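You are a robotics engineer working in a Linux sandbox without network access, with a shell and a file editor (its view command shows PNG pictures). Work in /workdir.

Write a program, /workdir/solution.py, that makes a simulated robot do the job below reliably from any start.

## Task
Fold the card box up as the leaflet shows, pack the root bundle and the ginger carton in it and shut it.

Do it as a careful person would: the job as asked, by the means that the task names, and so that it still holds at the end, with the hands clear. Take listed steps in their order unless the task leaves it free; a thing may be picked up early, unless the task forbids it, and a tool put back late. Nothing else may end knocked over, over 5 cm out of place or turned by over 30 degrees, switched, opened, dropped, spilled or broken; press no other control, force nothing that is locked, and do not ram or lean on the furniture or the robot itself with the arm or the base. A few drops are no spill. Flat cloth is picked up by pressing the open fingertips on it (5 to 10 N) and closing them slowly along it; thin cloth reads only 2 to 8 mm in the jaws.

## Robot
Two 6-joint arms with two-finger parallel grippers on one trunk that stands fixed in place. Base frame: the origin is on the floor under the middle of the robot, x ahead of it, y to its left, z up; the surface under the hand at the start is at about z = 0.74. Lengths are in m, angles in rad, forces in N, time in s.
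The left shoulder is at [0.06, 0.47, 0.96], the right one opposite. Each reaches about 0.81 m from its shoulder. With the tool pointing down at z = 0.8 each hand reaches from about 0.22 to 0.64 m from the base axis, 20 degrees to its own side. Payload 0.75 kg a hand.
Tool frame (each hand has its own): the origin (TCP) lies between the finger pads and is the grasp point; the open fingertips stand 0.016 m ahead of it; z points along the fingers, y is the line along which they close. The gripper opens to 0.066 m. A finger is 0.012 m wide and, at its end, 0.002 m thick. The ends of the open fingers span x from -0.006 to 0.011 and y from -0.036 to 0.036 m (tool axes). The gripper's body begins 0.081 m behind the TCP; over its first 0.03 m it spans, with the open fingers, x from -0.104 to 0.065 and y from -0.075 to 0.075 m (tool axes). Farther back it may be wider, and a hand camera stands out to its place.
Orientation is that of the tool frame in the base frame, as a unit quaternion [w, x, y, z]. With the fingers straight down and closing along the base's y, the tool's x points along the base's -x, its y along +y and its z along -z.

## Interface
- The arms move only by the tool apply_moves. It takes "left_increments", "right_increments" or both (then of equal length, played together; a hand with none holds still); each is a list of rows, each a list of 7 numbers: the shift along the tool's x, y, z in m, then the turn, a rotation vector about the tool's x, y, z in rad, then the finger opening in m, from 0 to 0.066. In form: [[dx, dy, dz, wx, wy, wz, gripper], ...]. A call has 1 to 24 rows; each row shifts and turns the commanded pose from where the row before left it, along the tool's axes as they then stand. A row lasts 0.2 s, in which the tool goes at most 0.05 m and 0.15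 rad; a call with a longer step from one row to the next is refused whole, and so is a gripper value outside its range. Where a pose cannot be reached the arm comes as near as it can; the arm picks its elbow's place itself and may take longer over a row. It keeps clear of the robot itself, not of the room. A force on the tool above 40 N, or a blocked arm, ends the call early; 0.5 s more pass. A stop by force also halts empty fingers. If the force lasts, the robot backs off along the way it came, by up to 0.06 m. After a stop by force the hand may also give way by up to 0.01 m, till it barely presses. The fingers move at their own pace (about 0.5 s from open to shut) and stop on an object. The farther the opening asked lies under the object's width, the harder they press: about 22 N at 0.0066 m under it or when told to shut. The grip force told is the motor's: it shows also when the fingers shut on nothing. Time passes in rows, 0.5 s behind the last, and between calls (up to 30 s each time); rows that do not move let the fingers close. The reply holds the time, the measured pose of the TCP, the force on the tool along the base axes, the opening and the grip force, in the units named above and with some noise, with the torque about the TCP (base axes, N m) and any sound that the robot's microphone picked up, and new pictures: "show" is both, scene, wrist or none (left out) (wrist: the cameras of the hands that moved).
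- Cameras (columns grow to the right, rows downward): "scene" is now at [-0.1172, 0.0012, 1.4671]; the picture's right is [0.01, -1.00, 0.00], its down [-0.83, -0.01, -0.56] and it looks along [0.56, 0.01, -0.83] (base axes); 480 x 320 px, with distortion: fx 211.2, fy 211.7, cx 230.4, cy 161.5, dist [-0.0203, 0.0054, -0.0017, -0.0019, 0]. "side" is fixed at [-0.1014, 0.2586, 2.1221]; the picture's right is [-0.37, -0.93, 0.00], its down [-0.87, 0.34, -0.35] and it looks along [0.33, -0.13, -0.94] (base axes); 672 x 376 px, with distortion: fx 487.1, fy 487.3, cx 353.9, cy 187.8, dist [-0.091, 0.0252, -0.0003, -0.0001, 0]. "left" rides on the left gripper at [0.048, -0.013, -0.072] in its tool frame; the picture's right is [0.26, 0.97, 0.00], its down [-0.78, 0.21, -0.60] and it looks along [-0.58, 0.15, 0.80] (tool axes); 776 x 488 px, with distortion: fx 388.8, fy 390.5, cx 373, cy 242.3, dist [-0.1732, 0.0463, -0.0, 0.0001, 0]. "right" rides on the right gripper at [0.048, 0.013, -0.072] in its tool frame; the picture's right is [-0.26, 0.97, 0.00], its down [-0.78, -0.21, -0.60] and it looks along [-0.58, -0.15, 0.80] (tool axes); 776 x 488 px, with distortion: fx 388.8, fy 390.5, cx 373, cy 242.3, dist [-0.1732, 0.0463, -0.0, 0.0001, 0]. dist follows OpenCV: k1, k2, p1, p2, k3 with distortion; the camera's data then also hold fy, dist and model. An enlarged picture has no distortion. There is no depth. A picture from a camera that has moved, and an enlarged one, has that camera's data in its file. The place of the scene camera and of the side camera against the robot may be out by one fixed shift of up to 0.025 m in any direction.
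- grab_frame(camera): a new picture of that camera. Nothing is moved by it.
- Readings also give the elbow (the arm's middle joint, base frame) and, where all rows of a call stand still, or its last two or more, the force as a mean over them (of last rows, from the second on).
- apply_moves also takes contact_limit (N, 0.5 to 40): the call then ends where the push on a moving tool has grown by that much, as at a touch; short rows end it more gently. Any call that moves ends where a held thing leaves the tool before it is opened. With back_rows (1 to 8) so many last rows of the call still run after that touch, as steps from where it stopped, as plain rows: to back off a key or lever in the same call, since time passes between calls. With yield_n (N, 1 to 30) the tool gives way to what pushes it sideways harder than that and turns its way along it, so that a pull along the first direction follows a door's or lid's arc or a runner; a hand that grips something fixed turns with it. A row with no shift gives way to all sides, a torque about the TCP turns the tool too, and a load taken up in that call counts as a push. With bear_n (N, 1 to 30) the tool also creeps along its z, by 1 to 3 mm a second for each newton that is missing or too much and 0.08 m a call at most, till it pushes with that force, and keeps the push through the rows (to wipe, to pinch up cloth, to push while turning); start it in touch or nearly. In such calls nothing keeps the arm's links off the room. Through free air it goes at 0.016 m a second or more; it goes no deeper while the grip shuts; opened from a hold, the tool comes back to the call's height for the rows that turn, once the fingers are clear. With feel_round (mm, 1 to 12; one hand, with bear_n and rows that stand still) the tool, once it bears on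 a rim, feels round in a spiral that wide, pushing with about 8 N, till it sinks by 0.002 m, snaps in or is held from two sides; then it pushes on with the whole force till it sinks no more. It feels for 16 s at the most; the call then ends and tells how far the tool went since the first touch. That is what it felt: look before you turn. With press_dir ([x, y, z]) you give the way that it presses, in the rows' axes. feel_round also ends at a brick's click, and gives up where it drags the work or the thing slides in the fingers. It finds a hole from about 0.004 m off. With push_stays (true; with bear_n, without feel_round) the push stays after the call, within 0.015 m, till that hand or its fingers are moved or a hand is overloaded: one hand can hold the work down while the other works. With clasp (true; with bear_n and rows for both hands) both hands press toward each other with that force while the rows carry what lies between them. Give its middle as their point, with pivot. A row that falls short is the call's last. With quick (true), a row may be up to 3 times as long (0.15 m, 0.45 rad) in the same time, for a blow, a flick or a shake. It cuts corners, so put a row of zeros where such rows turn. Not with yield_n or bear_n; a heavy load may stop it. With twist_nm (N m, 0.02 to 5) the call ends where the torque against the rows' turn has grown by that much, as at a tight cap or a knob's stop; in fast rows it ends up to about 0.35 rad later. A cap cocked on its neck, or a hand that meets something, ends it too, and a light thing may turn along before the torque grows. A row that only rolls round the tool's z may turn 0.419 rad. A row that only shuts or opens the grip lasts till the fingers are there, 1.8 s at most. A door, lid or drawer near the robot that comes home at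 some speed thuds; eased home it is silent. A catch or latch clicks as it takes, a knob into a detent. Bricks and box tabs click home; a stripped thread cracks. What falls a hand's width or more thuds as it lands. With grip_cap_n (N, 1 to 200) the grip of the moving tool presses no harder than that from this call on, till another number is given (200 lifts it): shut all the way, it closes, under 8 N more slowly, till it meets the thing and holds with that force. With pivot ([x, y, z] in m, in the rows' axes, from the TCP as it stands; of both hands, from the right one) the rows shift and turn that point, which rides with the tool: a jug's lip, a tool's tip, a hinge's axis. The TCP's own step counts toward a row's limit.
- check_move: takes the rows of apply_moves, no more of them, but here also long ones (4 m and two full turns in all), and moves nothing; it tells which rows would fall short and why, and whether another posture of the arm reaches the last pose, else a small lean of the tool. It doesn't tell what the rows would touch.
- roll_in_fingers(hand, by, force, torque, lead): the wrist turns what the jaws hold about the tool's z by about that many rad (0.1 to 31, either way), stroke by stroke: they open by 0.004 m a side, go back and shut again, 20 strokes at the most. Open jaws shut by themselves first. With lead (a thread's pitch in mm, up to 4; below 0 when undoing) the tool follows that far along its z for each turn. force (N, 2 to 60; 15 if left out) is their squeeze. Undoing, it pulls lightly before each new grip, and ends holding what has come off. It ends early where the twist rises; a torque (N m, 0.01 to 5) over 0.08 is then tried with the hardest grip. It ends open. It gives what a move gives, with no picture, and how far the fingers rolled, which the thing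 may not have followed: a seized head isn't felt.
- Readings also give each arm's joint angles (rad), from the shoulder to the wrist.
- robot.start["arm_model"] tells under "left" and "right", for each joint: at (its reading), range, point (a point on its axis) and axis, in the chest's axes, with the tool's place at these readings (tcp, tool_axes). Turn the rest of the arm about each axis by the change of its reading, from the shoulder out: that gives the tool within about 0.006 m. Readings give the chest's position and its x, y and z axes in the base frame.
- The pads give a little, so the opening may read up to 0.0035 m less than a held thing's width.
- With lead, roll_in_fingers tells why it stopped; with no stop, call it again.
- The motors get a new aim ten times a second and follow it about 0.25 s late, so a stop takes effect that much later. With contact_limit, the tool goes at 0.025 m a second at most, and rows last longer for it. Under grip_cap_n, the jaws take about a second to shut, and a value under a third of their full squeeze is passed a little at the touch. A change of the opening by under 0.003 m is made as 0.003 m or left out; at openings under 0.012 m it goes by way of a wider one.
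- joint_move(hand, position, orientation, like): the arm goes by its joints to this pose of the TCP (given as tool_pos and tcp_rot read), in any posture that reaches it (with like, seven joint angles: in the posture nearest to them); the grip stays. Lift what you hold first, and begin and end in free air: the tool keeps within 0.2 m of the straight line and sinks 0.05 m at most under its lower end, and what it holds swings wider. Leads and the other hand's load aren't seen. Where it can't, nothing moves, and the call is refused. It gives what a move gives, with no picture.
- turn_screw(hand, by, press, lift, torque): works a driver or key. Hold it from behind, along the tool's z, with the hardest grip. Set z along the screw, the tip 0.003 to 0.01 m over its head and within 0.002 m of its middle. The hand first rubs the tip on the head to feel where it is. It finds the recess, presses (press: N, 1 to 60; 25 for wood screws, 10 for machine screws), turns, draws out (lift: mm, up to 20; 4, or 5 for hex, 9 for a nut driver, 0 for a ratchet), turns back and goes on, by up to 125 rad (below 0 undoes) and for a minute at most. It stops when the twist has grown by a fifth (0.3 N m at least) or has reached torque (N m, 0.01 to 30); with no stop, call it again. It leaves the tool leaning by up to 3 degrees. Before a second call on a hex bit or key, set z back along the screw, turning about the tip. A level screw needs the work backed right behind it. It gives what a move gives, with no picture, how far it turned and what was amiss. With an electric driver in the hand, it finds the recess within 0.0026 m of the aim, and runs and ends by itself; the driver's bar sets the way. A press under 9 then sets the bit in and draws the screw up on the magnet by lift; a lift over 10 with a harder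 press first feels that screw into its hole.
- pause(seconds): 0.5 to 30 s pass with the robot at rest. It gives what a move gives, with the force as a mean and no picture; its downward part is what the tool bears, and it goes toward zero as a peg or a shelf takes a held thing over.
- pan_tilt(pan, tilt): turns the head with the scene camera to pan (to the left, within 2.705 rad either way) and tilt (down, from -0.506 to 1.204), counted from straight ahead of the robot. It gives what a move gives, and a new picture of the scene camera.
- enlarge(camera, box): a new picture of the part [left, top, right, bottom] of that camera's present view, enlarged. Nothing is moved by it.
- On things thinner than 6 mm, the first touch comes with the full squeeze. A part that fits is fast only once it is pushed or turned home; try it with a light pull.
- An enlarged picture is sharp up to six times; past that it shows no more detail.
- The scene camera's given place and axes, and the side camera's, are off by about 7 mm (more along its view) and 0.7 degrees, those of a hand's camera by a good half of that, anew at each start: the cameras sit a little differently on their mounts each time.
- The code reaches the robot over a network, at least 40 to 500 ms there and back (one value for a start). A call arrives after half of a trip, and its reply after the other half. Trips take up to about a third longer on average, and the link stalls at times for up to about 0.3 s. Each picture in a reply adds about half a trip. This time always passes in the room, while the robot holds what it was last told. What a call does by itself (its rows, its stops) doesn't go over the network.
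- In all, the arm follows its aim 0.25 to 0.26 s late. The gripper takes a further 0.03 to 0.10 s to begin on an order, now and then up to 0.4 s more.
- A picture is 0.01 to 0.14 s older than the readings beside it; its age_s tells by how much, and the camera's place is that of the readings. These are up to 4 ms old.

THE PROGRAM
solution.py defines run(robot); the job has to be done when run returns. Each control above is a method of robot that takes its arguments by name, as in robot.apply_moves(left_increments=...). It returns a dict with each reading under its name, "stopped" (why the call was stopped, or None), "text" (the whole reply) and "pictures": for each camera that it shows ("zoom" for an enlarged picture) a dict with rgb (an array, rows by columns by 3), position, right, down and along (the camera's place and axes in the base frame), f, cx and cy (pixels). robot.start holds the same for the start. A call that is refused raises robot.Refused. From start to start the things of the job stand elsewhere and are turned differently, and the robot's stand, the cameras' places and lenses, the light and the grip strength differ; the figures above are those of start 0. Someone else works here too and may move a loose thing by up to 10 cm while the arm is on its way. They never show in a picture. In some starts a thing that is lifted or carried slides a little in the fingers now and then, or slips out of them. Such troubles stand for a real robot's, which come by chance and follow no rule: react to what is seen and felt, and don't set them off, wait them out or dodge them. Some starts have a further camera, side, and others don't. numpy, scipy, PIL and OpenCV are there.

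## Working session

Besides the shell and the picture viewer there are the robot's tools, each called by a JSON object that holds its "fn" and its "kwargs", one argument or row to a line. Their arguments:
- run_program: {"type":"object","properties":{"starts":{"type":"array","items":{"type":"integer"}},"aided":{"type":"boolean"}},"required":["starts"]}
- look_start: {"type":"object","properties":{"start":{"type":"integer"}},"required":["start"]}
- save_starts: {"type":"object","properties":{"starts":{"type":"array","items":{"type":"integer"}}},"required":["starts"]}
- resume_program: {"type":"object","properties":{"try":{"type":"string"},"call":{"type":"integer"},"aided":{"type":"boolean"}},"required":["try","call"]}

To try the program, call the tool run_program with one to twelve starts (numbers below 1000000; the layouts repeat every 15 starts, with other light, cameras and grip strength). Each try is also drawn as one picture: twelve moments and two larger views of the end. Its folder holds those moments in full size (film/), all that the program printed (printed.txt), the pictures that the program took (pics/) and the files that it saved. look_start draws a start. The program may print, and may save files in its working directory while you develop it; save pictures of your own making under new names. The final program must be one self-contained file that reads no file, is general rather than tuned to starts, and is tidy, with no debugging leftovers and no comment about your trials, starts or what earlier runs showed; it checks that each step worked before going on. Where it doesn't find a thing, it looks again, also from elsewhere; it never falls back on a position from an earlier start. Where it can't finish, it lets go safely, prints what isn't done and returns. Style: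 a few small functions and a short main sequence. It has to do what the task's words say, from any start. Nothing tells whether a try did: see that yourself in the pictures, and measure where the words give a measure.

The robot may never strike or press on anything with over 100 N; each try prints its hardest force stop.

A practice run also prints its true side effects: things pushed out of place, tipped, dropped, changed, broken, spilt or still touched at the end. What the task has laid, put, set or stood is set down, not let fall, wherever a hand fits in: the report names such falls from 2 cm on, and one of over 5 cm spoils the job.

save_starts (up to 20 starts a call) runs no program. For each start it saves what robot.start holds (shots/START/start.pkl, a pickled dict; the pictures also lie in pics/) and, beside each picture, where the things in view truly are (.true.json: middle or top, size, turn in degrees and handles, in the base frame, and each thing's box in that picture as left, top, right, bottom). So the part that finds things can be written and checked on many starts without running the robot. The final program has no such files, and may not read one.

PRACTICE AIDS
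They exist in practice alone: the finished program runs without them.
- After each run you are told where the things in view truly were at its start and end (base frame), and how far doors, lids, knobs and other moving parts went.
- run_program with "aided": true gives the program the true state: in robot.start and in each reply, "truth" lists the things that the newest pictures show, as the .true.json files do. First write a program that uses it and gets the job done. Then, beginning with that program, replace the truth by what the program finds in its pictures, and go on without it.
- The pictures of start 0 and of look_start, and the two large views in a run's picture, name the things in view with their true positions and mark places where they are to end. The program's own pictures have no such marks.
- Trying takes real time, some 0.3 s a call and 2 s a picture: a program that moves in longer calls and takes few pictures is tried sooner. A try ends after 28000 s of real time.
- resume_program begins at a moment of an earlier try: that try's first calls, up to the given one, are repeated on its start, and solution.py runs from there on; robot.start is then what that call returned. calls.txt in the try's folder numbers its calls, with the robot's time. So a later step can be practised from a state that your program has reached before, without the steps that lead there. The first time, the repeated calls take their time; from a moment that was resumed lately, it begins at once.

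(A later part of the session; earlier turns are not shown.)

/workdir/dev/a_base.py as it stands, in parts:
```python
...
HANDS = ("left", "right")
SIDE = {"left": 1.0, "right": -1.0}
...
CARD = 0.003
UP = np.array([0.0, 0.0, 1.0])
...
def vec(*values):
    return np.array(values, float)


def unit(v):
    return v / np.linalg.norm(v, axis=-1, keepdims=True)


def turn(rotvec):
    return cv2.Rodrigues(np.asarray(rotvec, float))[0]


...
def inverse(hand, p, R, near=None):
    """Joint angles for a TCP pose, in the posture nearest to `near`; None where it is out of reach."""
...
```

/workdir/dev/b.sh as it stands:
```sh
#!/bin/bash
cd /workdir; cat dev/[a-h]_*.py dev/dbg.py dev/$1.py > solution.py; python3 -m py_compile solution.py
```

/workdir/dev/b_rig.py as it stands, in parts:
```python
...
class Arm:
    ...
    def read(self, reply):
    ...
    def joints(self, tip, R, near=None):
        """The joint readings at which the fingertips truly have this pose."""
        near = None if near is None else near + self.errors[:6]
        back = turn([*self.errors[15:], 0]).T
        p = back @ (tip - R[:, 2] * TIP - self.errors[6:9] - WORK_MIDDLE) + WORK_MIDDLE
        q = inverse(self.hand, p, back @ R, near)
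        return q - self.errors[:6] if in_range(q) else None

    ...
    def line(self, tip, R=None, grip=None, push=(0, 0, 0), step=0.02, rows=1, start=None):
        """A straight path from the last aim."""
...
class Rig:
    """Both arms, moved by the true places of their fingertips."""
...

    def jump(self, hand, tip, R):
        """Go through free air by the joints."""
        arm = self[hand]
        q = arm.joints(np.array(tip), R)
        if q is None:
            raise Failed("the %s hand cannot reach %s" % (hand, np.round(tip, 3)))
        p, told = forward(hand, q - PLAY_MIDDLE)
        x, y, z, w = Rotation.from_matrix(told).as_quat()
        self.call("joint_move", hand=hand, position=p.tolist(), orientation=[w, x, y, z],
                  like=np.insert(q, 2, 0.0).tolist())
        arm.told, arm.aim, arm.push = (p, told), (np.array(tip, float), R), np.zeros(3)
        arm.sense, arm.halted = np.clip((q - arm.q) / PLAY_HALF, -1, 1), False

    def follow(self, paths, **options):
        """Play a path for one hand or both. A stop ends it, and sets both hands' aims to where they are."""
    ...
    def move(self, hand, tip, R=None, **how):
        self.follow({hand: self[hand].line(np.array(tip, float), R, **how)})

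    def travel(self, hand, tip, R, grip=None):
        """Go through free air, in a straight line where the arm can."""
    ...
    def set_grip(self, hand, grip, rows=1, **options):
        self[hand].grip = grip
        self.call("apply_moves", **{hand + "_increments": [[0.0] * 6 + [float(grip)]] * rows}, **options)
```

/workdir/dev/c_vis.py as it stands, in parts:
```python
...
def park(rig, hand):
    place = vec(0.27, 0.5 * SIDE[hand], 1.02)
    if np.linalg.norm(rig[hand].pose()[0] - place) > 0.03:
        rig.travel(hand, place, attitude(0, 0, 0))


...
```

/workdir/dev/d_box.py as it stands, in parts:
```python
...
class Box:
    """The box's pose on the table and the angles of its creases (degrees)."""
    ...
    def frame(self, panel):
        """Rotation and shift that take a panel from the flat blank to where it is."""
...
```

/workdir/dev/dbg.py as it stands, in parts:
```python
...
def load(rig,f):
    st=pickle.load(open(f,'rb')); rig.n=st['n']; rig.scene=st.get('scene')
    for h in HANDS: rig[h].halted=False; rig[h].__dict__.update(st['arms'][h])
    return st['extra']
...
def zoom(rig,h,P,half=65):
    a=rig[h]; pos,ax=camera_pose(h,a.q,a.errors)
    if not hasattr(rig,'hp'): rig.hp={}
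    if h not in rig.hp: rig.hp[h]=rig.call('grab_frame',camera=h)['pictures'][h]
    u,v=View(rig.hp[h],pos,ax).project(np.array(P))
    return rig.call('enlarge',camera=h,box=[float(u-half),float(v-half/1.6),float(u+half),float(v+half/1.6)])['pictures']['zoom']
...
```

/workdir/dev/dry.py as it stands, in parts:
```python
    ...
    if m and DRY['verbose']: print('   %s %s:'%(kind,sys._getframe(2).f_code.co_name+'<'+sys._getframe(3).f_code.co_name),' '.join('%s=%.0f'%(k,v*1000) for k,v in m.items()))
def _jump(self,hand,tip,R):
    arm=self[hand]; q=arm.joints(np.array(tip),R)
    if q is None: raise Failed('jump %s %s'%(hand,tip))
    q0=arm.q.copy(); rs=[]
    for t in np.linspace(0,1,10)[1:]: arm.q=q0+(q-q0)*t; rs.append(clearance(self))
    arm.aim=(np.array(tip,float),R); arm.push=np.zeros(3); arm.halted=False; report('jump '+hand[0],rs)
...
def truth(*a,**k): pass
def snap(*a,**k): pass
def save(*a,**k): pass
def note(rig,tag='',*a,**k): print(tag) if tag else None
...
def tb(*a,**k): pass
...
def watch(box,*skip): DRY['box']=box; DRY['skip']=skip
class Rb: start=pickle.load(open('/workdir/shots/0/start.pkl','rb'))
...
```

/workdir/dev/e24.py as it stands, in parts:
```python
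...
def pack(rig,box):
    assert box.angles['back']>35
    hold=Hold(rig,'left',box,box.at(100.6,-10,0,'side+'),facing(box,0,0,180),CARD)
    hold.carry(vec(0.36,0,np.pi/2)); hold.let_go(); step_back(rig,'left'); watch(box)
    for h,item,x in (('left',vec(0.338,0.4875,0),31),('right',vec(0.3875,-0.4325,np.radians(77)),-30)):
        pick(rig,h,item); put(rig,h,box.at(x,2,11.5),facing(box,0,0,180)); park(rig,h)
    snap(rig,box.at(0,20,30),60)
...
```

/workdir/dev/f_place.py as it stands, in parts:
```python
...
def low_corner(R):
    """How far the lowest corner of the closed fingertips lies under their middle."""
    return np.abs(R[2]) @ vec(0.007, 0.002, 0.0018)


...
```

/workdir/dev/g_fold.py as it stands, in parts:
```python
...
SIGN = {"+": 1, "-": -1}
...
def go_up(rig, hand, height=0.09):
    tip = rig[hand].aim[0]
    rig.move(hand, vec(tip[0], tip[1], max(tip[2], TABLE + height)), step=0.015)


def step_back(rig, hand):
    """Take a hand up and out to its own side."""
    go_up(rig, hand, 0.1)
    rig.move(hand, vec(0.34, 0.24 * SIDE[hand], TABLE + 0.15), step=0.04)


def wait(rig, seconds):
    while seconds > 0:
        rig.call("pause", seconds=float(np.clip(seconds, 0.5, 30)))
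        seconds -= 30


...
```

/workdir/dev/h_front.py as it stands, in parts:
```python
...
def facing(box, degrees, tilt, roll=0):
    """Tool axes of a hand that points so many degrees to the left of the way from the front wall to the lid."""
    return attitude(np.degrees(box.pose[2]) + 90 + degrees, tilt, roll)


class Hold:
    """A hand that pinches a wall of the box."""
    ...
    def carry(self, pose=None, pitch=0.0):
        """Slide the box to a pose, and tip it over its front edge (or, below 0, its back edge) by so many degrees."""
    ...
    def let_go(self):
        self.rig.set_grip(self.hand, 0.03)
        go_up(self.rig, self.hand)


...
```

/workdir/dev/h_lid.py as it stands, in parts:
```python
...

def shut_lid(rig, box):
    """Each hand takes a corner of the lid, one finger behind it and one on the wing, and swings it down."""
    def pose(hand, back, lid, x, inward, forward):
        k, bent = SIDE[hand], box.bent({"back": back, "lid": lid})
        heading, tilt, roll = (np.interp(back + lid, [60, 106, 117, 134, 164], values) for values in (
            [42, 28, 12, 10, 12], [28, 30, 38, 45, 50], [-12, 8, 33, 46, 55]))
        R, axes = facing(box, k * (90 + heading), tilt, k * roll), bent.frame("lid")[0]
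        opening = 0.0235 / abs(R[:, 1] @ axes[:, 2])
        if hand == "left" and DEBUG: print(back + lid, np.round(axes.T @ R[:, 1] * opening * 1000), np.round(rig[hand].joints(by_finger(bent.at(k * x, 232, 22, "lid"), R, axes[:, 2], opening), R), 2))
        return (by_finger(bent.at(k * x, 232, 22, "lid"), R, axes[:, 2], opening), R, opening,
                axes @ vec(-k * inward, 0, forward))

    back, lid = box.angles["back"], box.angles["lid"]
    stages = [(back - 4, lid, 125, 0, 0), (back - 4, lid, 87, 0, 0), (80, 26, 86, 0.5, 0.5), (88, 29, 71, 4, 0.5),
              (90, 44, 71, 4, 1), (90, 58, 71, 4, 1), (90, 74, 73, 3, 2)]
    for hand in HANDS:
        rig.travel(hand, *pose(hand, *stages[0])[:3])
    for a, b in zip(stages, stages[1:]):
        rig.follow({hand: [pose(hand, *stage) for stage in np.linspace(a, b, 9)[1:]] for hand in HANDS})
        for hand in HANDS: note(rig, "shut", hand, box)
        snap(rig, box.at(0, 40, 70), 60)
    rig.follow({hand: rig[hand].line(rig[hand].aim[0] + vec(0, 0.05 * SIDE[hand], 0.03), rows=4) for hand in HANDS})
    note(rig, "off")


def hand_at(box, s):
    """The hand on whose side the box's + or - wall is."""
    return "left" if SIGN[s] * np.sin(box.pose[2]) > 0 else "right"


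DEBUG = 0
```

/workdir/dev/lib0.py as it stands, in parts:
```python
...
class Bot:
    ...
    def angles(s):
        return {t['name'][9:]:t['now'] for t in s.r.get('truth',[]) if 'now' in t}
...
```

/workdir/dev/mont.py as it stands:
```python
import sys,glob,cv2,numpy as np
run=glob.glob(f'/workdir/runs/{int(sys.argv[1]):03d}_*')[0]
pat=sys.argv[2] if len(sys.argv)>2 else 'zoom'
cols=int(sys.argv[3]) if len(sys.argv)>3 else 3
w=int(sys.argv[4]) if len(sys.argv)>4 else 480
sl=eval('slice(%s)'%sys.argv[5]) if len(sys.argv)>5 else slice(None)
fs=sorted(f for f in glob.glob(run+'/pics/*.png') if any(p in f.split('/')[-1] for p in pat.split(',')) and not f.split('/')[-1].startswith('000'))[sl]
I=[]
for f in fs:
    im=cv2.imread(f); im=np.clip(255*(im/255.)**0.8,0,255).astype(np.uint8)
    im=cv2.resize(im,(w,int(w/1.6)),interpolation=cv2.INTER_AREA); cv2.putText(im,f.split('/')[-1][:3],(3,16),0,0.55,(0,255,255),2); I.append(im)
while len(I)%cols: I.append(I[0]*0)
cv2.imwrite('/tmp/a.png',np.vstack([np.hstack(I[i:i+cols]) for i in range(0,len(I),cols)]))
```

```bash
cd /workdir/dev; python3 - <<'E'
s=open('h_lid.py').read()
i=s.index('def shut_lid'); j=s.index('def hand_at')
new='''def tuck_wings(rig, box):
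    """The flat backs of the closed fingers press both wings in by their free edges, and take the lid along."""
    def pose(hand, back, lid, wing, away):
        k = SIDE[hand]
        s = "+" if hand_at(box, "+") == hand else "-"
        bent = box.bent({"back": back, "lid": lid, "wing" + s: wing})
        R = facing(box, 180, 90 - np.interp(back + lid, [60, 110, 150], [30, 42, 58]), 180)
        face = R[:, 2]
        R = turn(unit(np.cross(UP, face) * 0 + np.cross(face, vec(0, -k, 0))) * np.radians(FINGER_BACK + 5)) @ R
        edge = bent.at(SIGN[s] * 112.3, 234, -1.5, "wing" + s) + vec(0, k * away, 0)
        return edge + face * 0.014 - vec(0, k * 0.003, 0) * -1 + 0 * edge, R, 0.0, np.zeros(3)

    back, lid, wing = box.angles["back"], box.angles["lid"], min(box.angles["wing+"], box.angles["wing-"])
    stages = [(back, lid, wing, 0.03), (back, lid, wing, 0.002), (back + 3, lid + 2, 96, 0), (75, 28, 96, 0), (88, 36, 96, 0),
              (90, 48, 96, 0), (90, 60, 96, 0)]
    for hand in HANDS:
        rig.travel(hand, *pose(hand, *stages[0])[:3])
    for a, b in zip(stages, stages[1:]):
        rig.follow({hand: [pose(hand, *stage) for stage in np.linspace(a, b, 9)[1:]] for hand in HANDS})
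        for hand in HANDS: note(rig, "shut", hand, box)
        snap(rig, box.at(0, 40, 70), 60)
    rig.follow({hand: rig[hand].line(rig[hand].aim[0] + vec(0, 0.05 * SIDE[hand], 0.01), rows=4) for hand in HANDS})
    note(rig, "off")


'''
new=new.replace('''        R = facing(box, 180, 90 - np.interp(back + lid, [60, 110, 150], [30, 42, 58]), 180)
        face = R[:, 2]
        R = turn(unit(np.cross(UP, face) * 0 + np.cross(face, vec(0, -k, 0))) * np.radians(FINGER_BACK + 5)) @ R
        edge = bent.at(SIGN[s] * 112.3, 234, -1.5, "wing" + s) + vec(0, k * away, 0)
        return edge + face * 0.014 - vec(0, k * 0.003, 0) * -1 + 0 * edge, R, 0.0, np.zeros(3)
''','''        R, out = facing(box, 180, np.interp(back + lid, [60, 110, 150], [58, 46, 32])), box.frame("base")[0][:, 0] * SIGN[s]
        R = turn(np.cross(out, R[:, 2]) * np.radians(23 + 5)) @ R
        edge = bent.at(SIGN[s] * 112.3, 234, -1.5, "wing" + s) + out * away
        return edge + R[:, 2] * 0.011 + R[:, 1] * np.sign(R[:, 1] @ out) * 0.0075, R, 0.0, np.zeros(3)
''')
open('h_lid.py','w').write(s[:i]+new+s[j:].replace('\n\nDEBUG = 0\n',''))
E
cat > e25.py <<'E'
def run(robot):
    rig=Rig(robot); d=load(rig,'/workdir/runs/043_start8/pack.pkl'); box=Box(d['pose'],d['angles']); box.angles.update(back=45,lid=18)
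    hold=Hold(rig,'left',box,box.at(100.6,-10,0,'side+'),facing(box,180,0),CARD)
    hold.carry(vec(0.39,-0.03,np.pi/2)); hold.let_go(); step_back(rig,'left'); tb(rig,box); save(rig,'ready',pose=box.pose,angles=box.angles)
    shut(rig,box)
def shut(rig,box):
    watch(None); tuck_wings(rig,box)
    snap(rig,box.at(0,20,30),60)
    for h in HANDS: rig.move(h,vec(0.40,0.22*SIDE[h],0.93))
    park(rig,'left'); note(rig,'parked')
    if rig.old['bw']<70: return
    R=facing(box,-120,25,0)
    at=lambda l,z: box.bent(dict(back=90,lid=l)).at(0,240,z,'lid')+UP*low_corner(R)
    rig.travel('right',at(50,-25),R,0.0)
    for a,b in ((50,70),(70,80),(80,92)):
        rig.follow({'right':[(at(l,-1.5),R,0.0,-UP*(l>88)*4) for l in np.linspace(a,b,6)]}); note(rig,'pressed','right',box)
    snap(rig,box.at(0,20,30),60)
    wait(rig,20); go_up(rig,'right'); note(rig,'free'); park(rig,'right');  snap(rig,box.at(0,20,30),60)
    wait(rig,30); truth(rig)
E
python3 dry.py e25
```

```text
pinched
carried
   move l travel<tuck_wings: lq6=11
   move r travel<tuck_wings: lq6=11 rq6=6
   move lr tuck_wings<shut: lq6=11 rq6=7
shut
shut
shut
shut
shut
shut
   move lr tuck_wings<shut: rq5sing=16 lq5sing=21 rq6=5
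shut
shutTraceback (most recent call last):
  File "/workdir/dev/dry.py", line 89, in <module>
    exec(open('/workdir/dev/%s.py'%sys.argv[1]).read()); run(Rb())
                                                         ~~~^^^^^^
  File "<string>", line 5, in run
  File "<string>", line 7, in shut
  File "/workdir/dev/h_lid.py", line 37, in tuck_wings
    rig.follow({hand: [pose(hand, *stage) for stage in np.linspace(a, b, 9)[1:]] for hand in HANDS})
    ~~~~~~~~~~^^^^^^^^^^^^^^^^^^^^^^^^^^^^^^^^^^^^^^^^^^^^^^^^^^^^^^^^^^^^^^^^^^^^^^^^^^^^^^^^^^^^^^
  File "/workdir/dev/dry.py", line 67, in _follow
    if q is None: raise Failed('reach %s %s'%(h,tip))
                  ^^^^^^^^^^^^^^^^^^^^^^^^^^^^^^^^^^^
Failed: reach right [ 0.419  -0.1007  0.8415]
```

```bash
cd /workdir/dev; cat > /tmp/o4.py <<'E'
import sys; sys.argv=['x']; __name__='m'
exec(open('/workdir/dev/dry.py').read())
rig=Rig(Rb()); load(rig,'/workdir/runs/043_start8/pack.pkl')
for bx in (0.39,0.45):
  box=Box(vec(bx,0,np.pi/2))
  for back,lid in ((45,18),(75,28),(90,45),(90,60)):
    for tilt in (60,45,30,15,0,-15):
        hand,s='left','+'
        bent = box.bent({"back": back, "lid": lid, "wing" + s: 95})
        R, out = facing(box, 180, tilt), box.frame("base")[0][:, 0] * SIGN[s]
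        R = turn(np.cross(out, R[:, 2]) * np.radians(28)) @ R
        edge = bent.at(SIGN[s] * 112.3, 234, -1.5, "wing" + s)
        q=inverse(hand,edge-R[:,2]*0.005,R)
        n=bent.frame('lid')[0][:,2]; u=facing(box,180,tilt)[:,2]
        print(bx,back,lid,tilt,'phi %.0f'%np.degrees(np.arccos(n@u)),None if q is None else q.round(2))
E
python3 /tmp/o4.py
```

```text
0.39 45 18 60 phi 57 [ 1.41  0.29  2.27 -1.91  0.81  2.79]
0.39 45 18 45 phi 72 [ 1.32  0.19  2.23 -1.66  0.51  2.57]
0.39 45 18 30 phi 87 [ 1.21  0.14  2.16 -0.97  0.3   1.93]
0.39 45 18 15 phi 102 [1.09 0.15 2.07 0.04 0.37 0.99]
0.39 45 18 0 phi 117 [0.98 0.21 1.97 0.48 0.61 0.63]
0.39 45 18 -15 phi 132 [0.88 0.29 1.86 0.67 0.87 0.53]
0.39 75 28 60 phi 17 [ 1.12  0.36  2.15 -2.21  0.64  2.85]
0.39 75 28 45 phi 32 [ 1.04  0.29  2.08 -1.85  0.32  2.56]
0.39 75 28 30 phi 47 [ 0.96  0.28  1.98 -0.45  0.21  1.23]
0.39 75 28 15 phi 62 [0.87 0.31 1.85 0.29 0.46 0.57]
0.39 75 28 0 phi 77 [0.78 0.39 1.7  0.5  0.76 0.47]
0.39 75 28 -15 phi 92 [0.71 0.5  1.53 0.62 1.04 0.47]
0.39 90 45 60 phi 15 [ 0.98  0.55  2.04 -2.46  0.64  3.03]
0.39 90 45 45 phi 0 [ 0.92  0.48  1.97 -2.29  0.29  2.92]
0.39 90 45 30 phi 15 [ 0.85  0.47  1.86 -0.18  0.11  0.88]
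0.39 90 45 15 phi 30 [0.77 0.5  1.72 0.43 0.44 0.36]
0.39 90 45 0 phi 45 [0.7  0.59 1.54 0.55 0.76 0.35]
0.39 90 45 -15 phi 60 [0.64 0.71 1.34 0.62 1.07 0.41]
0.39 90 60 60 phi 30 [ 0.96  0.65  2.   -2.53  0.68  3.1 ]
0.39 90 60 45 phi 15 [ 0.9   0.57  1.95 -2.47  0.32  3.09]
0.39 90 60 30 phi 0 [ 0.83  0.55  1.84 -0.18  0.05  0.87]
0.39 90 60 15 phi 15 [0.76 0.58 1.7  0.51 0.39 0.27]
0.39 90 60 0 phi 30 [0.69 0.66 1.52 0.58 0.73 0.3 ]
0.39 90 60 -15 phi 45 [0.63 0.78 1.31 0.64 1.05 0.37]
0.45 45 18 60 phi 57 [ 1.23  0.32  2.21 -2.09  0.7   2.81]
0.45 45 18 45 phi 72 [ 1.15  0.24  2.15 -1.76  0.39  2.54]
0.45 45 18 30 phi 87 [ 1.05  0.21  2.06 -0.68  0.24  1.53]
0.45 45 18 15 phi 102 [0.95 0.24 1.94 0.22 0.43 0.71]
0.45 45 18 0 phi 117 [0.85 0.31 1.81 0.5  0.71 0.52]
0.45 45 18 -15 phi 132 [0.77 0.41 1.67 0.64 0.98 0.49]
0.45 75 28 60 phi 17 [ 0.97  0.43  2.03 -2.34  0.54  2.88]
0.45 75 28 45 phi 32 [ 0.91  0.38  1.94 -1.84  0.21  2.45]
0.45 75 28 30 phi 47 [ 0.84  0.38  1.82 -0.05  0.25  0.75]
0.45 75 28 15 phi 62 [0.76 0.43 1.66 0.35 0.56 0.45]
0.45 75 28 0 phi 77 [0.69 0.52 1.47 0.49 0.88 0.43]
0.45 75 28 -15 phi 92 [0.64 0.65 1.27 0.59 1.18 0.48]
0.45 90 45 60 phi 15 [ 0.86  0.62  1.88 -2.57  0.53  3.04]
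0.45 90 45 45 phi 0 [ 0.81  0.57  1.8  -2.32  0.17  2.86]
0.45 90 45 30 phi 15 [0.75 0.57 1.67 0.22 0.21 0.42]
0.45 90 45 15 phi 30 [0.68 0.63 1.49 0.43 0.56 0.31]
0.45 90 45 0 phi 45 [0.63 0.73 1.27 0.5  0.91 0.36]
0.45 90 45 -15 phi 60 [0.58 0.89 0.99 0.58 1.25 0.46]
0.45 90 60 60 phi 30 [ 0.84  0.71  1.84 -2.64  0.56  3.1 ]
0.45 90 60 45 phi 15 [ 0.79  0.65  1.77 -2.55  0.21  3.09]
0.45 90 60 30 phi 0 [0.73 0.65 1.64 0.34 0.16 0.29]
0.45 90 60 15 phi 15 [0.67 0.7  1.46 0.47 0.52 0.25]
0.45 90 60 0 phi 30 [0.62 0.8  1.24 0.52 0.87 0.32]
0.45 90 60 -15 phi 45 [0.57 0.96 0.94 0.58 1.23 0.44]
```

```bash
cd /workdir/dev; python3 - <<'E'
s=open('h_lid.py').read()
s=s.replace("R, out = facing(box, 180, np.interp(back + lid, [60, 110, 150], [58, 46, 32])), box","R, out = facing(box, 180, 63, 180), box")
s=s.replace('''    for hand in HANDS:
        rig.travel(hand, *pose(hand, *stages[0])[:3])
''','''    for hand in HANDS:
        tip, R = pose(hand, *stages[0])[:2]
        rig.travel(hand, tip + vec(0.04, 0.1 * SIDE[hand], 0.04), R, 0.0)
        rig.move(hand, tip, step=0.03)
''')
open('h_lid.py','w').write(s)
E
sed -i 's/vec(0.39,-0.03,np.pi\/2)/vec(0.44,-0.01,np.pi\/2)/' e25.py; python3 dry.py e25
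```

```text
pinched
carried
   move l move<tuck_wings: lbrk-slab=-1
   move r travel<tuck_wings: lbrk-slab=-1
   move r move<tuck_wings: lbrk-slab=-1 rbrk-slab=-1
   move lr tuck_wings<shut: lbrk-slab=-1 rbrk-slab=-1
shut
shut
   move lr tuck_wings<shut: lbrk-slab=-0 rbrk-slab=-0
shut
shut
   move lr tuck_wings<shut: lbrk-slab=13 rbrk-slab=13
shut
shut
shut
shut
shut
shut
   move lr tuck_wings<shut: lbrk-table=0 rbrk-table=0
shut
shut
   move lr tuck_wings<shut: lbrk-table=3 rbrk-table=3
off
   move l move<shut: rbrk-table=10
parked
pressed
pressed
pressed
free
```

```bash
cd /workdir/dev; python3 - <<'E'
s=open('h_lid.py').read()
s=s.replace("facing(box, 180, 63, 180)","facing(box, 180, 61)")
s=s.replace('''        rig.travel(hand, tip + vec(0.04, 0.1 * SIDE[hand], 0.04), R, 0.0)
''','''        rig.set_grip(hand, 0.0)
        rig.jump(hand, tip + vec(0.04, 0.1 * SIDE[hand], 0.04), R, vec(0, 0, 0, 1, -1, 0))
''')
open('h_lid.py','w').write(s)
s=open('b_rig.py').read()
s=s.replace('''    def jump(self, hand, tip, R):''','''    def jump(self, hand, tip, R, near=None):''').replace("q = arm.joints(np.array(tip), R)\n","q = arm.joints(np.array(tip), R, near)\n")
open('b_rig.py','w').write(s)
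s=open('dry.py').read()
s=s.replace("def _jump(self,hand,tip,R):\n    arm=self[hand]; q=arm.joints(np.array(tip),R)","def _jump(self,hand,tip,R,near=None):\n    arm=self[hand]; q=arm.joints(np.array(tip),R,near)")
open('dry.py','w').write(s)
E
python3 dry.py e25
```

```text
pinched
carried
   jump l tuck_wings<shut: lq5sing=4
   jump r tuck_wings<shut: rq5sing=8
shut
shut
shut
shut
shut
shut
shut
shut
shut
shut
shut
shut
off
   jump l travel<park: lq5sing=5
parked
   jump r travel<shut: rq5sing=5
pressed
pressed
pressed
free
```

```bash
cd /workdir/dev; ./b.sh e25
```

```text
(no output)
```

{"fn": "resume_program", "kwargs": {
  "try": "043_start8",
  "call": 411,
  "aided": true
}}

```text
start 8: the program ran to its end; ended at 1034 s after 44 calls; force stops 0; side effects: none; picture: runs/045_start8/film.png
truly, at the start (base frame, m): card box middle [0.403, 0.006, 0.741], turned -164.0 degrees; root bundle middle [0.356, 0.323, 0.751], turned -51.0 degrees; card box inside top [0.403, 0.004, 0.743], turned -164.0 degrees; ginger carton middle [0.389, -0.432, 0.75], turned 77.0 degrees; card box right front ear middle [0.278, 0.077, 0.741], turned to -0.0 degrees (shut 90.0, open 0.0); card box right back ear middle [0.334, -0.118, 0.741], turned to 0.0 degrees (shut 90.0, open 0.0); card box right lid wing middle [0.371, -0.21, 0.741], turned to 0.0 degrees (shut 90.0, open 0.0); card box front wall middle [0.375, 0.103, 0.741], turned to -0.0 degrees (shut 90.0, open 0.0); card box wall top middle [0.367, 0.129, 0.741], turned to -0.0 degrees (shut 90.0, open 0.0); card box right side middle [0.306, -0.022, 0.741], turned to -0.0 degrees (shut 90.0, open 0.0); card box inner wall middle [0.36, 0.155, 0.741], turned to 0.0 degrees (shut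 90.0, open 0.0); card box lid middle [0.457, -0.183, 0.741], turned to 0.0 degrees (shut 90.0, open 0.0); card box back wall middle [0.431, -0.091, 0.741], turned to -0.0 degrees (shut 90.0, open 0.0); card box lid flap middle [0.483, -0.27, 0.741], turned to 0.0 degrees (shut 90.0, open 0.0); card box left front ear middle [0.471, 0.132, 0.741], turned to -0.0 degrees (shut 90.0, open 0.0); card box left side middle [0.5, 0.034, 0.741], turned to -0.0 degrees (shut 90.0, open 0.0)
truly, at the end (base frame, m): card box middle [0.455, -0.008, 0.741], turned 88.0 degrees; root bundle middle [0.457, 0.028, 0.754], turned -2.0 degrees; card box inside top [0.454, -0.008, 0.743], turned 88.0 degrees; ginger carton middle [0.448, -0.036, 0.753], turned -1.0 degrees
truly, parts that move: card box right front ear turns from 90 (shut) to 0 (open) degrees: -0 at the start, -0 to 89.6 on the way, 89.6 at the end; card box right back ear turns from 90 (shut) to 0 (open) degrees: 0 at the start, 0 to 90.1 on the way, 90 at the end; card box right lid wing turns from 90 (shut) to 0 (open) degrees: 0 at the start, 0 to 93.9 on the way, 87.8 at the end; card box front wall turns from 90 (shut) to 0 (open) degrees: -0 at the start, -0 to 89.5 on the way, 89.4 at the end; card box wall top turns from 90 (shut) to 0 (open) degrees: -0 at the start, -0 to 89.8 on the way, 89.8 at the end; card box right side turns from 90 (shut) to 0 (open) degrees: -0 at the start, -0 to 89.9 on the way, 89.7 at the end; card box inner wall turns from 90 (shut) to 0 (open) degrees: 0 at the start, 0 to 99 on the way, 89.4 at the end; card box lid turns from 90 (shut) to 0 (open) degrees: 0 at the start, 0 to 92.7 on the way, 92.7 at the end
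pinched #414 l err [-0.2  0.7  0.3] F [1. 1. 6.] w 1.9 rs=90 rbe=88 iw=99 wt=80 fw=90 bw=45 ls=89 rlw=56 lid=17 llw=52 lf=96
carried #415 l err [-0.6  2.8  0.6] F [19. 21.  5.] w 1.9 
BOX #420 [ 0.436 -0.01   1.553] front=90 top=80 inner=99 back=45 lid=17 flap=96 side+=90 fear+=88 bear+=88 wing+=56 side-=89 fear-=90 bear-=88 wing-=52
CHECKPOINT ready call 420
shut #427 l err [-0.1 -0.2  0.7] F [12.  4.  4.] w 0.0 
shut #427 r err [0.2 1.2 0.1] F [-12.   4.   4.] w 0.0 
shut #430 l err [ 1.7 -1.2 -0.6] F [15.  8.  5.] w 0.0 llw=89 rlw=94 lid=21 bw=47 lfe=90 rfe=90
shut #430 r err [-2.6 -1.3  0.2] F [-14.   6.   4.] w 0.0 
shut #432 l err [ 1.3 -0.3 -0.4] F [11. 10.  6.] w 0.0 rlw=93 lid=24 bw=80
shut #432 r err [-3.1 -0.8  0.1] F [-13.  10.   4.] w 0.0 
shut #434 l err [ 2.5 -0.4 -1.8] F [12. 10.  8.] w 0.0 rlw=92 lid=36 lbe=90 rbe=90 bw=90
shut #434 r err [-3.   0.1 -2.3] F [-12.  11.   6.] w 0.0 
shut #436 l err [ 2.2  0.1 -0.8] F [11. 11.  8.] w 0.0 lid=49
shut #436 r err [-2.7  0.1 -1.2] F [-11.   9.   9.] w 0.0 
shut #438 l err [ 2.1 -1.3  0.1] F [12. 10. 10.] w 0.0 rlw=93 lid=61
shut #438 r err [-2.7 -0.7 -0.7] F [-11.   9.   8.] w 0.0 
off #440  rlw=88 llw=87
parked #444  
pressed #446 r err [0.4 0.6 1.2] F [-16.  15.   4.] w 0.0 lid=66
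pressed #447 r err [ 3.1 -0.8  8.8] F [-16.  16.  10.] w 0.0 lid=73
pressed #448 r err [ 8.4 -4.8 31.5] F [-7.  7. 31.] w 0.0 wt=87 iw=92
free #451  lid=93 wt=90 lf=103 iw=89 llw=88 ls=90
 #455 t None {} [([0.455, -0.008, 0.741], 88.0, 0)]
```

```bash
cd /workdir; ls runs/045_start8/pics | grep png | tr '\n' ' '; python3 dev/mont.py 045 zoom 3 520
```

```text
465_scene.png 474_scene.png 482_scene.png 483_zoom.png 485_zoom.png 487_zoom.png 489_zoom.png 491_zoom.png 493_zoom.png 495_zoom.png 503_zoom.png 508_zoom.png 510_scene.png 
```

View /tmp/a.png

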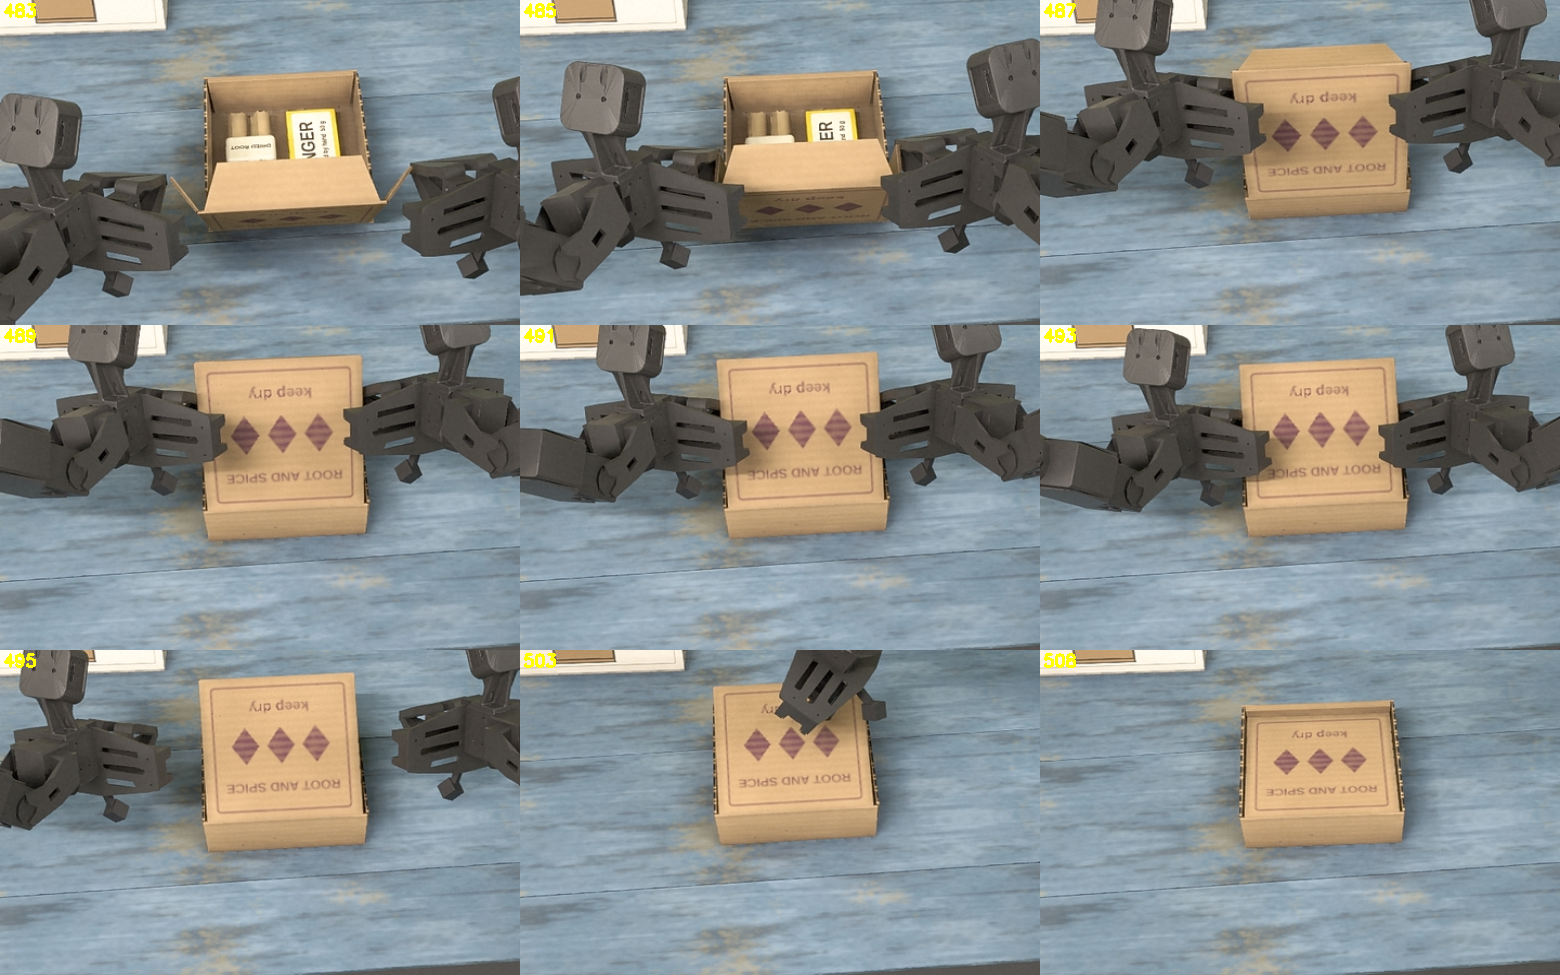

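```bash
cd /workdir
cat runs/045_start8/pics/508_zoom.json; echo; cat runs/045_start8/pics/510_scene.json; echo; python3 -c "
from PIL import Image
print(Image.open('runs/045_start8/pics/508_zoom.png').size)
import glob
print({Image.open(f).size for f in glob.glob('runs/*/pics/*zoom.png')})"; ls runs/043_start8/pics | grep png | tr '\n' ' '; ls shots/3 shots/3/pics; nproc; free -g
python3 - <<'E'
import cv2,numpy as np
ims=[cv2.imread(sorted(__import__('glob').glob('/workdir/shots/%d/pics/*scene.png'%i))[0]) for i in range(15)]
ims=[cv2.resize(i,(480,320))[20:270,30:450] for i in ims]+[np.zeros((250,420,3),np.uint8)]
cv2.imwrite('/tmp/a.png',np.vstack([np.hstack(ims[i:i+4]) for i in range(0,16,4)]))
E
```

```text
{"position": [-0.1236, -0.0069, 1.4613], "right": [-0.0828, -0.9966, 0.0], "down": [-0.8603, 0.0715, -0.5047], "along": [0.503, -0.0418, -0.8633], "f": 814.2, "cx": 278.6, "cy": 269.6, "age_s": 0.085}
{"position": [-0.1236, -0.0069, 1.4613], "right": [-0.0828, -0.9966, 0.0], "down": [-0.8603, 0.0715, -0.5047], "along": [0.503, -0.0418, -0.8633], "f": 204.0, "cx": 230.4, "cy": 161.5, "fy": 204.5, "dist": [-0.0203, 0.0054, -0.0017, -0.0019, 0], "model": "radial", "age_s": 0.113}
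(480, 320)
{(776, 487), (672, 378), (480, 320)}
188_scene.png 199_scene.png 209_scene.png 279_scene.png 316_scene.png 367_scene.png 397_scene.png 425_scene.png 457_scene.png 458_zoom.png 459_scene.png 465_zoom.png 467_zoom.png 469_zoom.png 471_zoom.png 473_zoom.png 476_zoom.png 485_zoom.png 487_scene.png shots/3:
pics
start.pkl

shots/3/pics:
000_left.json
000_left.png
000_left.true.json
000_right.json
000_right.png
000_right.true.json
000_scene.json
000_scene.png
000_scene.true.json
000_side.json
000_side.png
000_side.true.json
2
               total        used        free      shared  buff/cache   available
Mem:               3           0           3           0           0           3
Swap:              0           0           0
```

View /tmp/a.png

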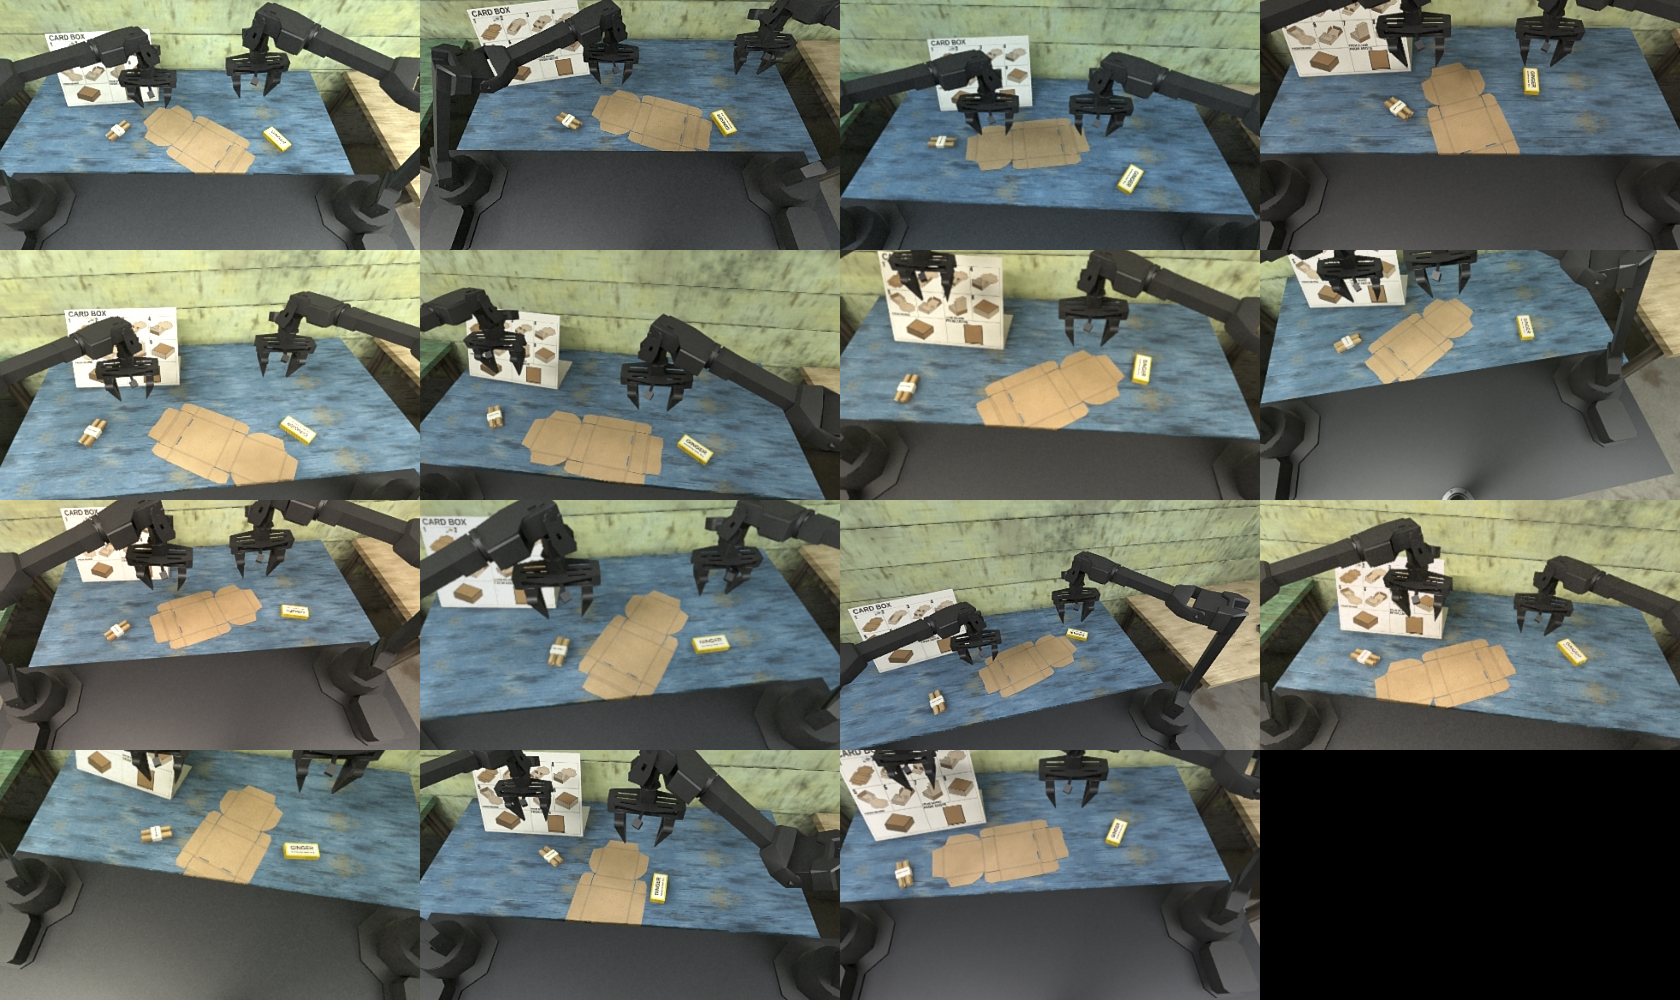

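```bash
cd /workdir; python3 - <<'E'
import json,glob,cv2,numpy as np
print(open('shots/3/pics/000_scene.true.json').read()[:900])
for i in range(15):
    T=json.load(open('shots/%d/pics/000_scene.true.json'%i)); im=cv2.imread('shots/%d/pics/000_scene.png'%i)[...,::-1].astype(float)
    J=json.load(open('shots/%d/pics/000_scene.json'%i))
    T=T if isinstance(T,list) else T.get('things',T)
    o=[]
    for t in T:
        if t['name'] in('root bundle','ginger carton'):
            l,tp,r,b=t['box']; p=im[int((tp+b)/2)-2:int((tp+b)/2)+3,int((l+r)/2)-2:int((l+r)/2)+3].reshape(-1,3); o.append(p[p.sum(1).argsort()[-6]]); 
            if t['name'][0]=='r': tb=np.median(im[int(b)+3:int(b)+8,int(l):int(r)].reshape(-1,3),0)
        if t['name']=='card box lid': l,tp,r,b=t['box']; c=im[int((tp+b)/2),int((l+r)/2)]
    print(i,J['position'],J['f'],o,'table',tb,'card',c)
E
```

```text
{"time_s": 0.0, "things": [{"name": "card box", "centre": [0.312, -0.005, 0.741], "size": [0.153, 0.153, 0.003], "yaw": -72.0, "tilt": 0, "foot_top_z": [0.74, 0.743], "box": [212, 127, 272, 175]}, {"name": "root bundle", "centre": [0.394, 0.244, 0.751], "size": [0.11, 0.05, 0.022], "yaw": -130.0, "tilt": 0, "foot_top_z": [0.74, 0.761], "box": [153, 117, 184, 142]}, {"name": "card box inside", "top": [0.313, -0.005, 0.743], "size": [0.126, 0.116], "yaw": -72.0}, {"name": "ginger carton", "centre": [0.518, -0.225, 0.75], "size": [0.11, 0.05, 0.021], "yaw": 176.0, "tilt": 0, "foot_top_z": [0.74, 0.761], "box": [293, 88, 309, 115]}, {"name": "card box right side", "centre": [0.342, -0.101, 0.741], "moves": "turns", "axis": [-0.95, -0.31, 0.0], "pivot": [0.335, -0.078, 0.741], "now": -0.0, "shut_open": [90.0, 0.0], "box": [255, 124, 285, 163]}, {"name": "card box right back ear", "centre": [0
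0 [-0.1172, 0.0012, 1.4671] 211.2 [array([255., 255., 250.]), array([255., 255., 243.])] table [117. 147. 166.] card [205. 179. 131.]
1 [-0.1276, 0.001, 1.4576] 207.3 [array([249., 251., 227.]), array([254., 244., 163.])] table [ 93. 120. 140.] card [165. 144. 105.]
2 [-0.1091, 0.0036, 1.4762] 229.3 [array([234., 241., 219.]), array([204., 208., 188.])] table [ 82. 111. 132.] card [153. 140. 107.]
3 [-0.1255, 0.0004, 1.4594] 251.7 [array([244., 239., 214.]), array([233., 224., 194.])] table [ 93. 112. 127.] card [154. 128.  91.]
4 [-0.1039, -0.0088, 1.4837] 253.8 [array([255., 255., 247.]), array([255., 253., 222.])] table [131. 161. 175.] card [222. 187. 135.]
5 [-0.1044, 0.0101, 1.483] 239.2 [array([244., 245., 227.]), array([244., 239., 178.])] table [ 99. 121. 133.] card [180. 154. 111.]
6 [-0.1171, 0.0046, 1.4673] 264.0 [array([255., 255., 239.]), array([255., 251., 226.])] table [111. 134. 143.] card [201. 168. 114.]
7 [-0.1363, -0.013, 1.4519] 208.1 [array([242., 236., 217.]), array([233., 228., 212.])] table [115. 143. 156.] card [188. 162. 117.]
8 [-0.1236, -0.0069, 1.4613] 204.0 [array([255., 255., 240.]), array([255., 255., 201.])] table [140.5 154.5 158.5] card [220. 180. 129.]
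9 [-0.115, -0.011, 1.4701] 262.3 [array([233., 233., 219.]), array([235., 234., 193.])] table [100. 129. 148.] card [172. 151. 109.]
10 [-0.1062, -0.0237, 1.4836] 193.0 [array([238., 238., 228.]), array([234., 218., 140.])] table [ 93. 118. 141.] card [163. 140. 104.]
11 [-0.1079, 0.0132, 1.4787] 244.5 [array([255., 247., 234.]), array([251., 238., 191.])] table [125.  148.  157.5] card [228. 188. 136.]
12 [-0.1374, 0.0108, 1.4509] 244.8 [array([252., 252., 238.]), array([255., 247., 206.])] table [117. 145. 155.] card [228. 188. 136.]
13 [-0.1193, 0.0066, 1.4652] 242.2 [array([249., 248., 223.]), array([253., 254., 230.])] table [ 99.5 129.  149. ] card [165. 145. 104.]
14 [-0.1296, -0.0043, 1.4561] 236.6 [array([255., 248., 238.]), array([245., 237., 220.])] table [ 87. 109. 129.] card [192. 163. 125.]
```

{"fn": "save_starts", "kwargs": {
  "starts": [1015,1016,1017,1018,1019,1020,1021,1022,1023,1024,1025,1026,1027,1028,1029]
}}

```text
shots/1015: start.pkl, pics/000_scene.true.json, pics/000_right.true.json, pics/000_left.true.json, pics/000_side.true.json
shots/1016: start.pkl, pics/000_scene.true.json, pics/000_right.true.json, pics/000_left.true.json, pics/000_side.true.json
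shots/1017: start.pkl, pics/000_scene.true.json, pics/000_right.true.json, pics/000_left.true.json, pics/000_side.true.json
shots/1018: start.pkl, pics/000_scene.true.json, pics/000_right.true.json, pics/000_left.true.json, pics/000_side.true.json
shots/1019: start.pkl, pics/000_scene.true.json, pics/000_right.true.json, pics/000_left.true.json, pics/000_side.true.json
shots/1020: start.pkl, pics/000_scene.true.json, pics/000_right.true.json, pics/000_left.true.json, pics/000_side.true.json
shots/1021: start.pkl, pics/000_scene.true.json, pics/000_right.true.json, pics/000_left.true.json, pics/000_side.true.json
shots/1022: start.pkl, pics/000_scene.true.json, pics/000_right.true.json, pics/000_left.true.json, pics/000_side.true.json
shots/1023: start.pkl, pics/000_scene.true.json, pics/000_right.true.json, pics/000_left.true.json, pics/000_side.true.json
shots/1024: start.pkl, pics/000_scene.true.json, pics/000_right.true.json, pics/000_left.true.json, pics/000_side.true.json
shots/1025: start.pkl, pics/000_scene.true.json, pics/000_right.true.json, pics/000_left.true.json, pics/000_side.true.json
shots/1026: start.pkl, pics/000_scene.true.json, pics/000_right.true.json, pics/000_left.true.json, pics/000_side.true.json
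shots/1027: start.pkl, pics/000_scene.true.json, pics/000_right.true.json, pics/000_left.true.json, pics/000_side.true.json
shots/1028: start.pkl, pics/000_scene.true.json, pics/000_right.true.json, pics/000_left.true.json, pics/000_side.true.json
shots/1029: start.pkl, pics/000_scene.true.json, pics/000_right.true.json, pics/000_left.true.json, pics/000_side.true.json
```

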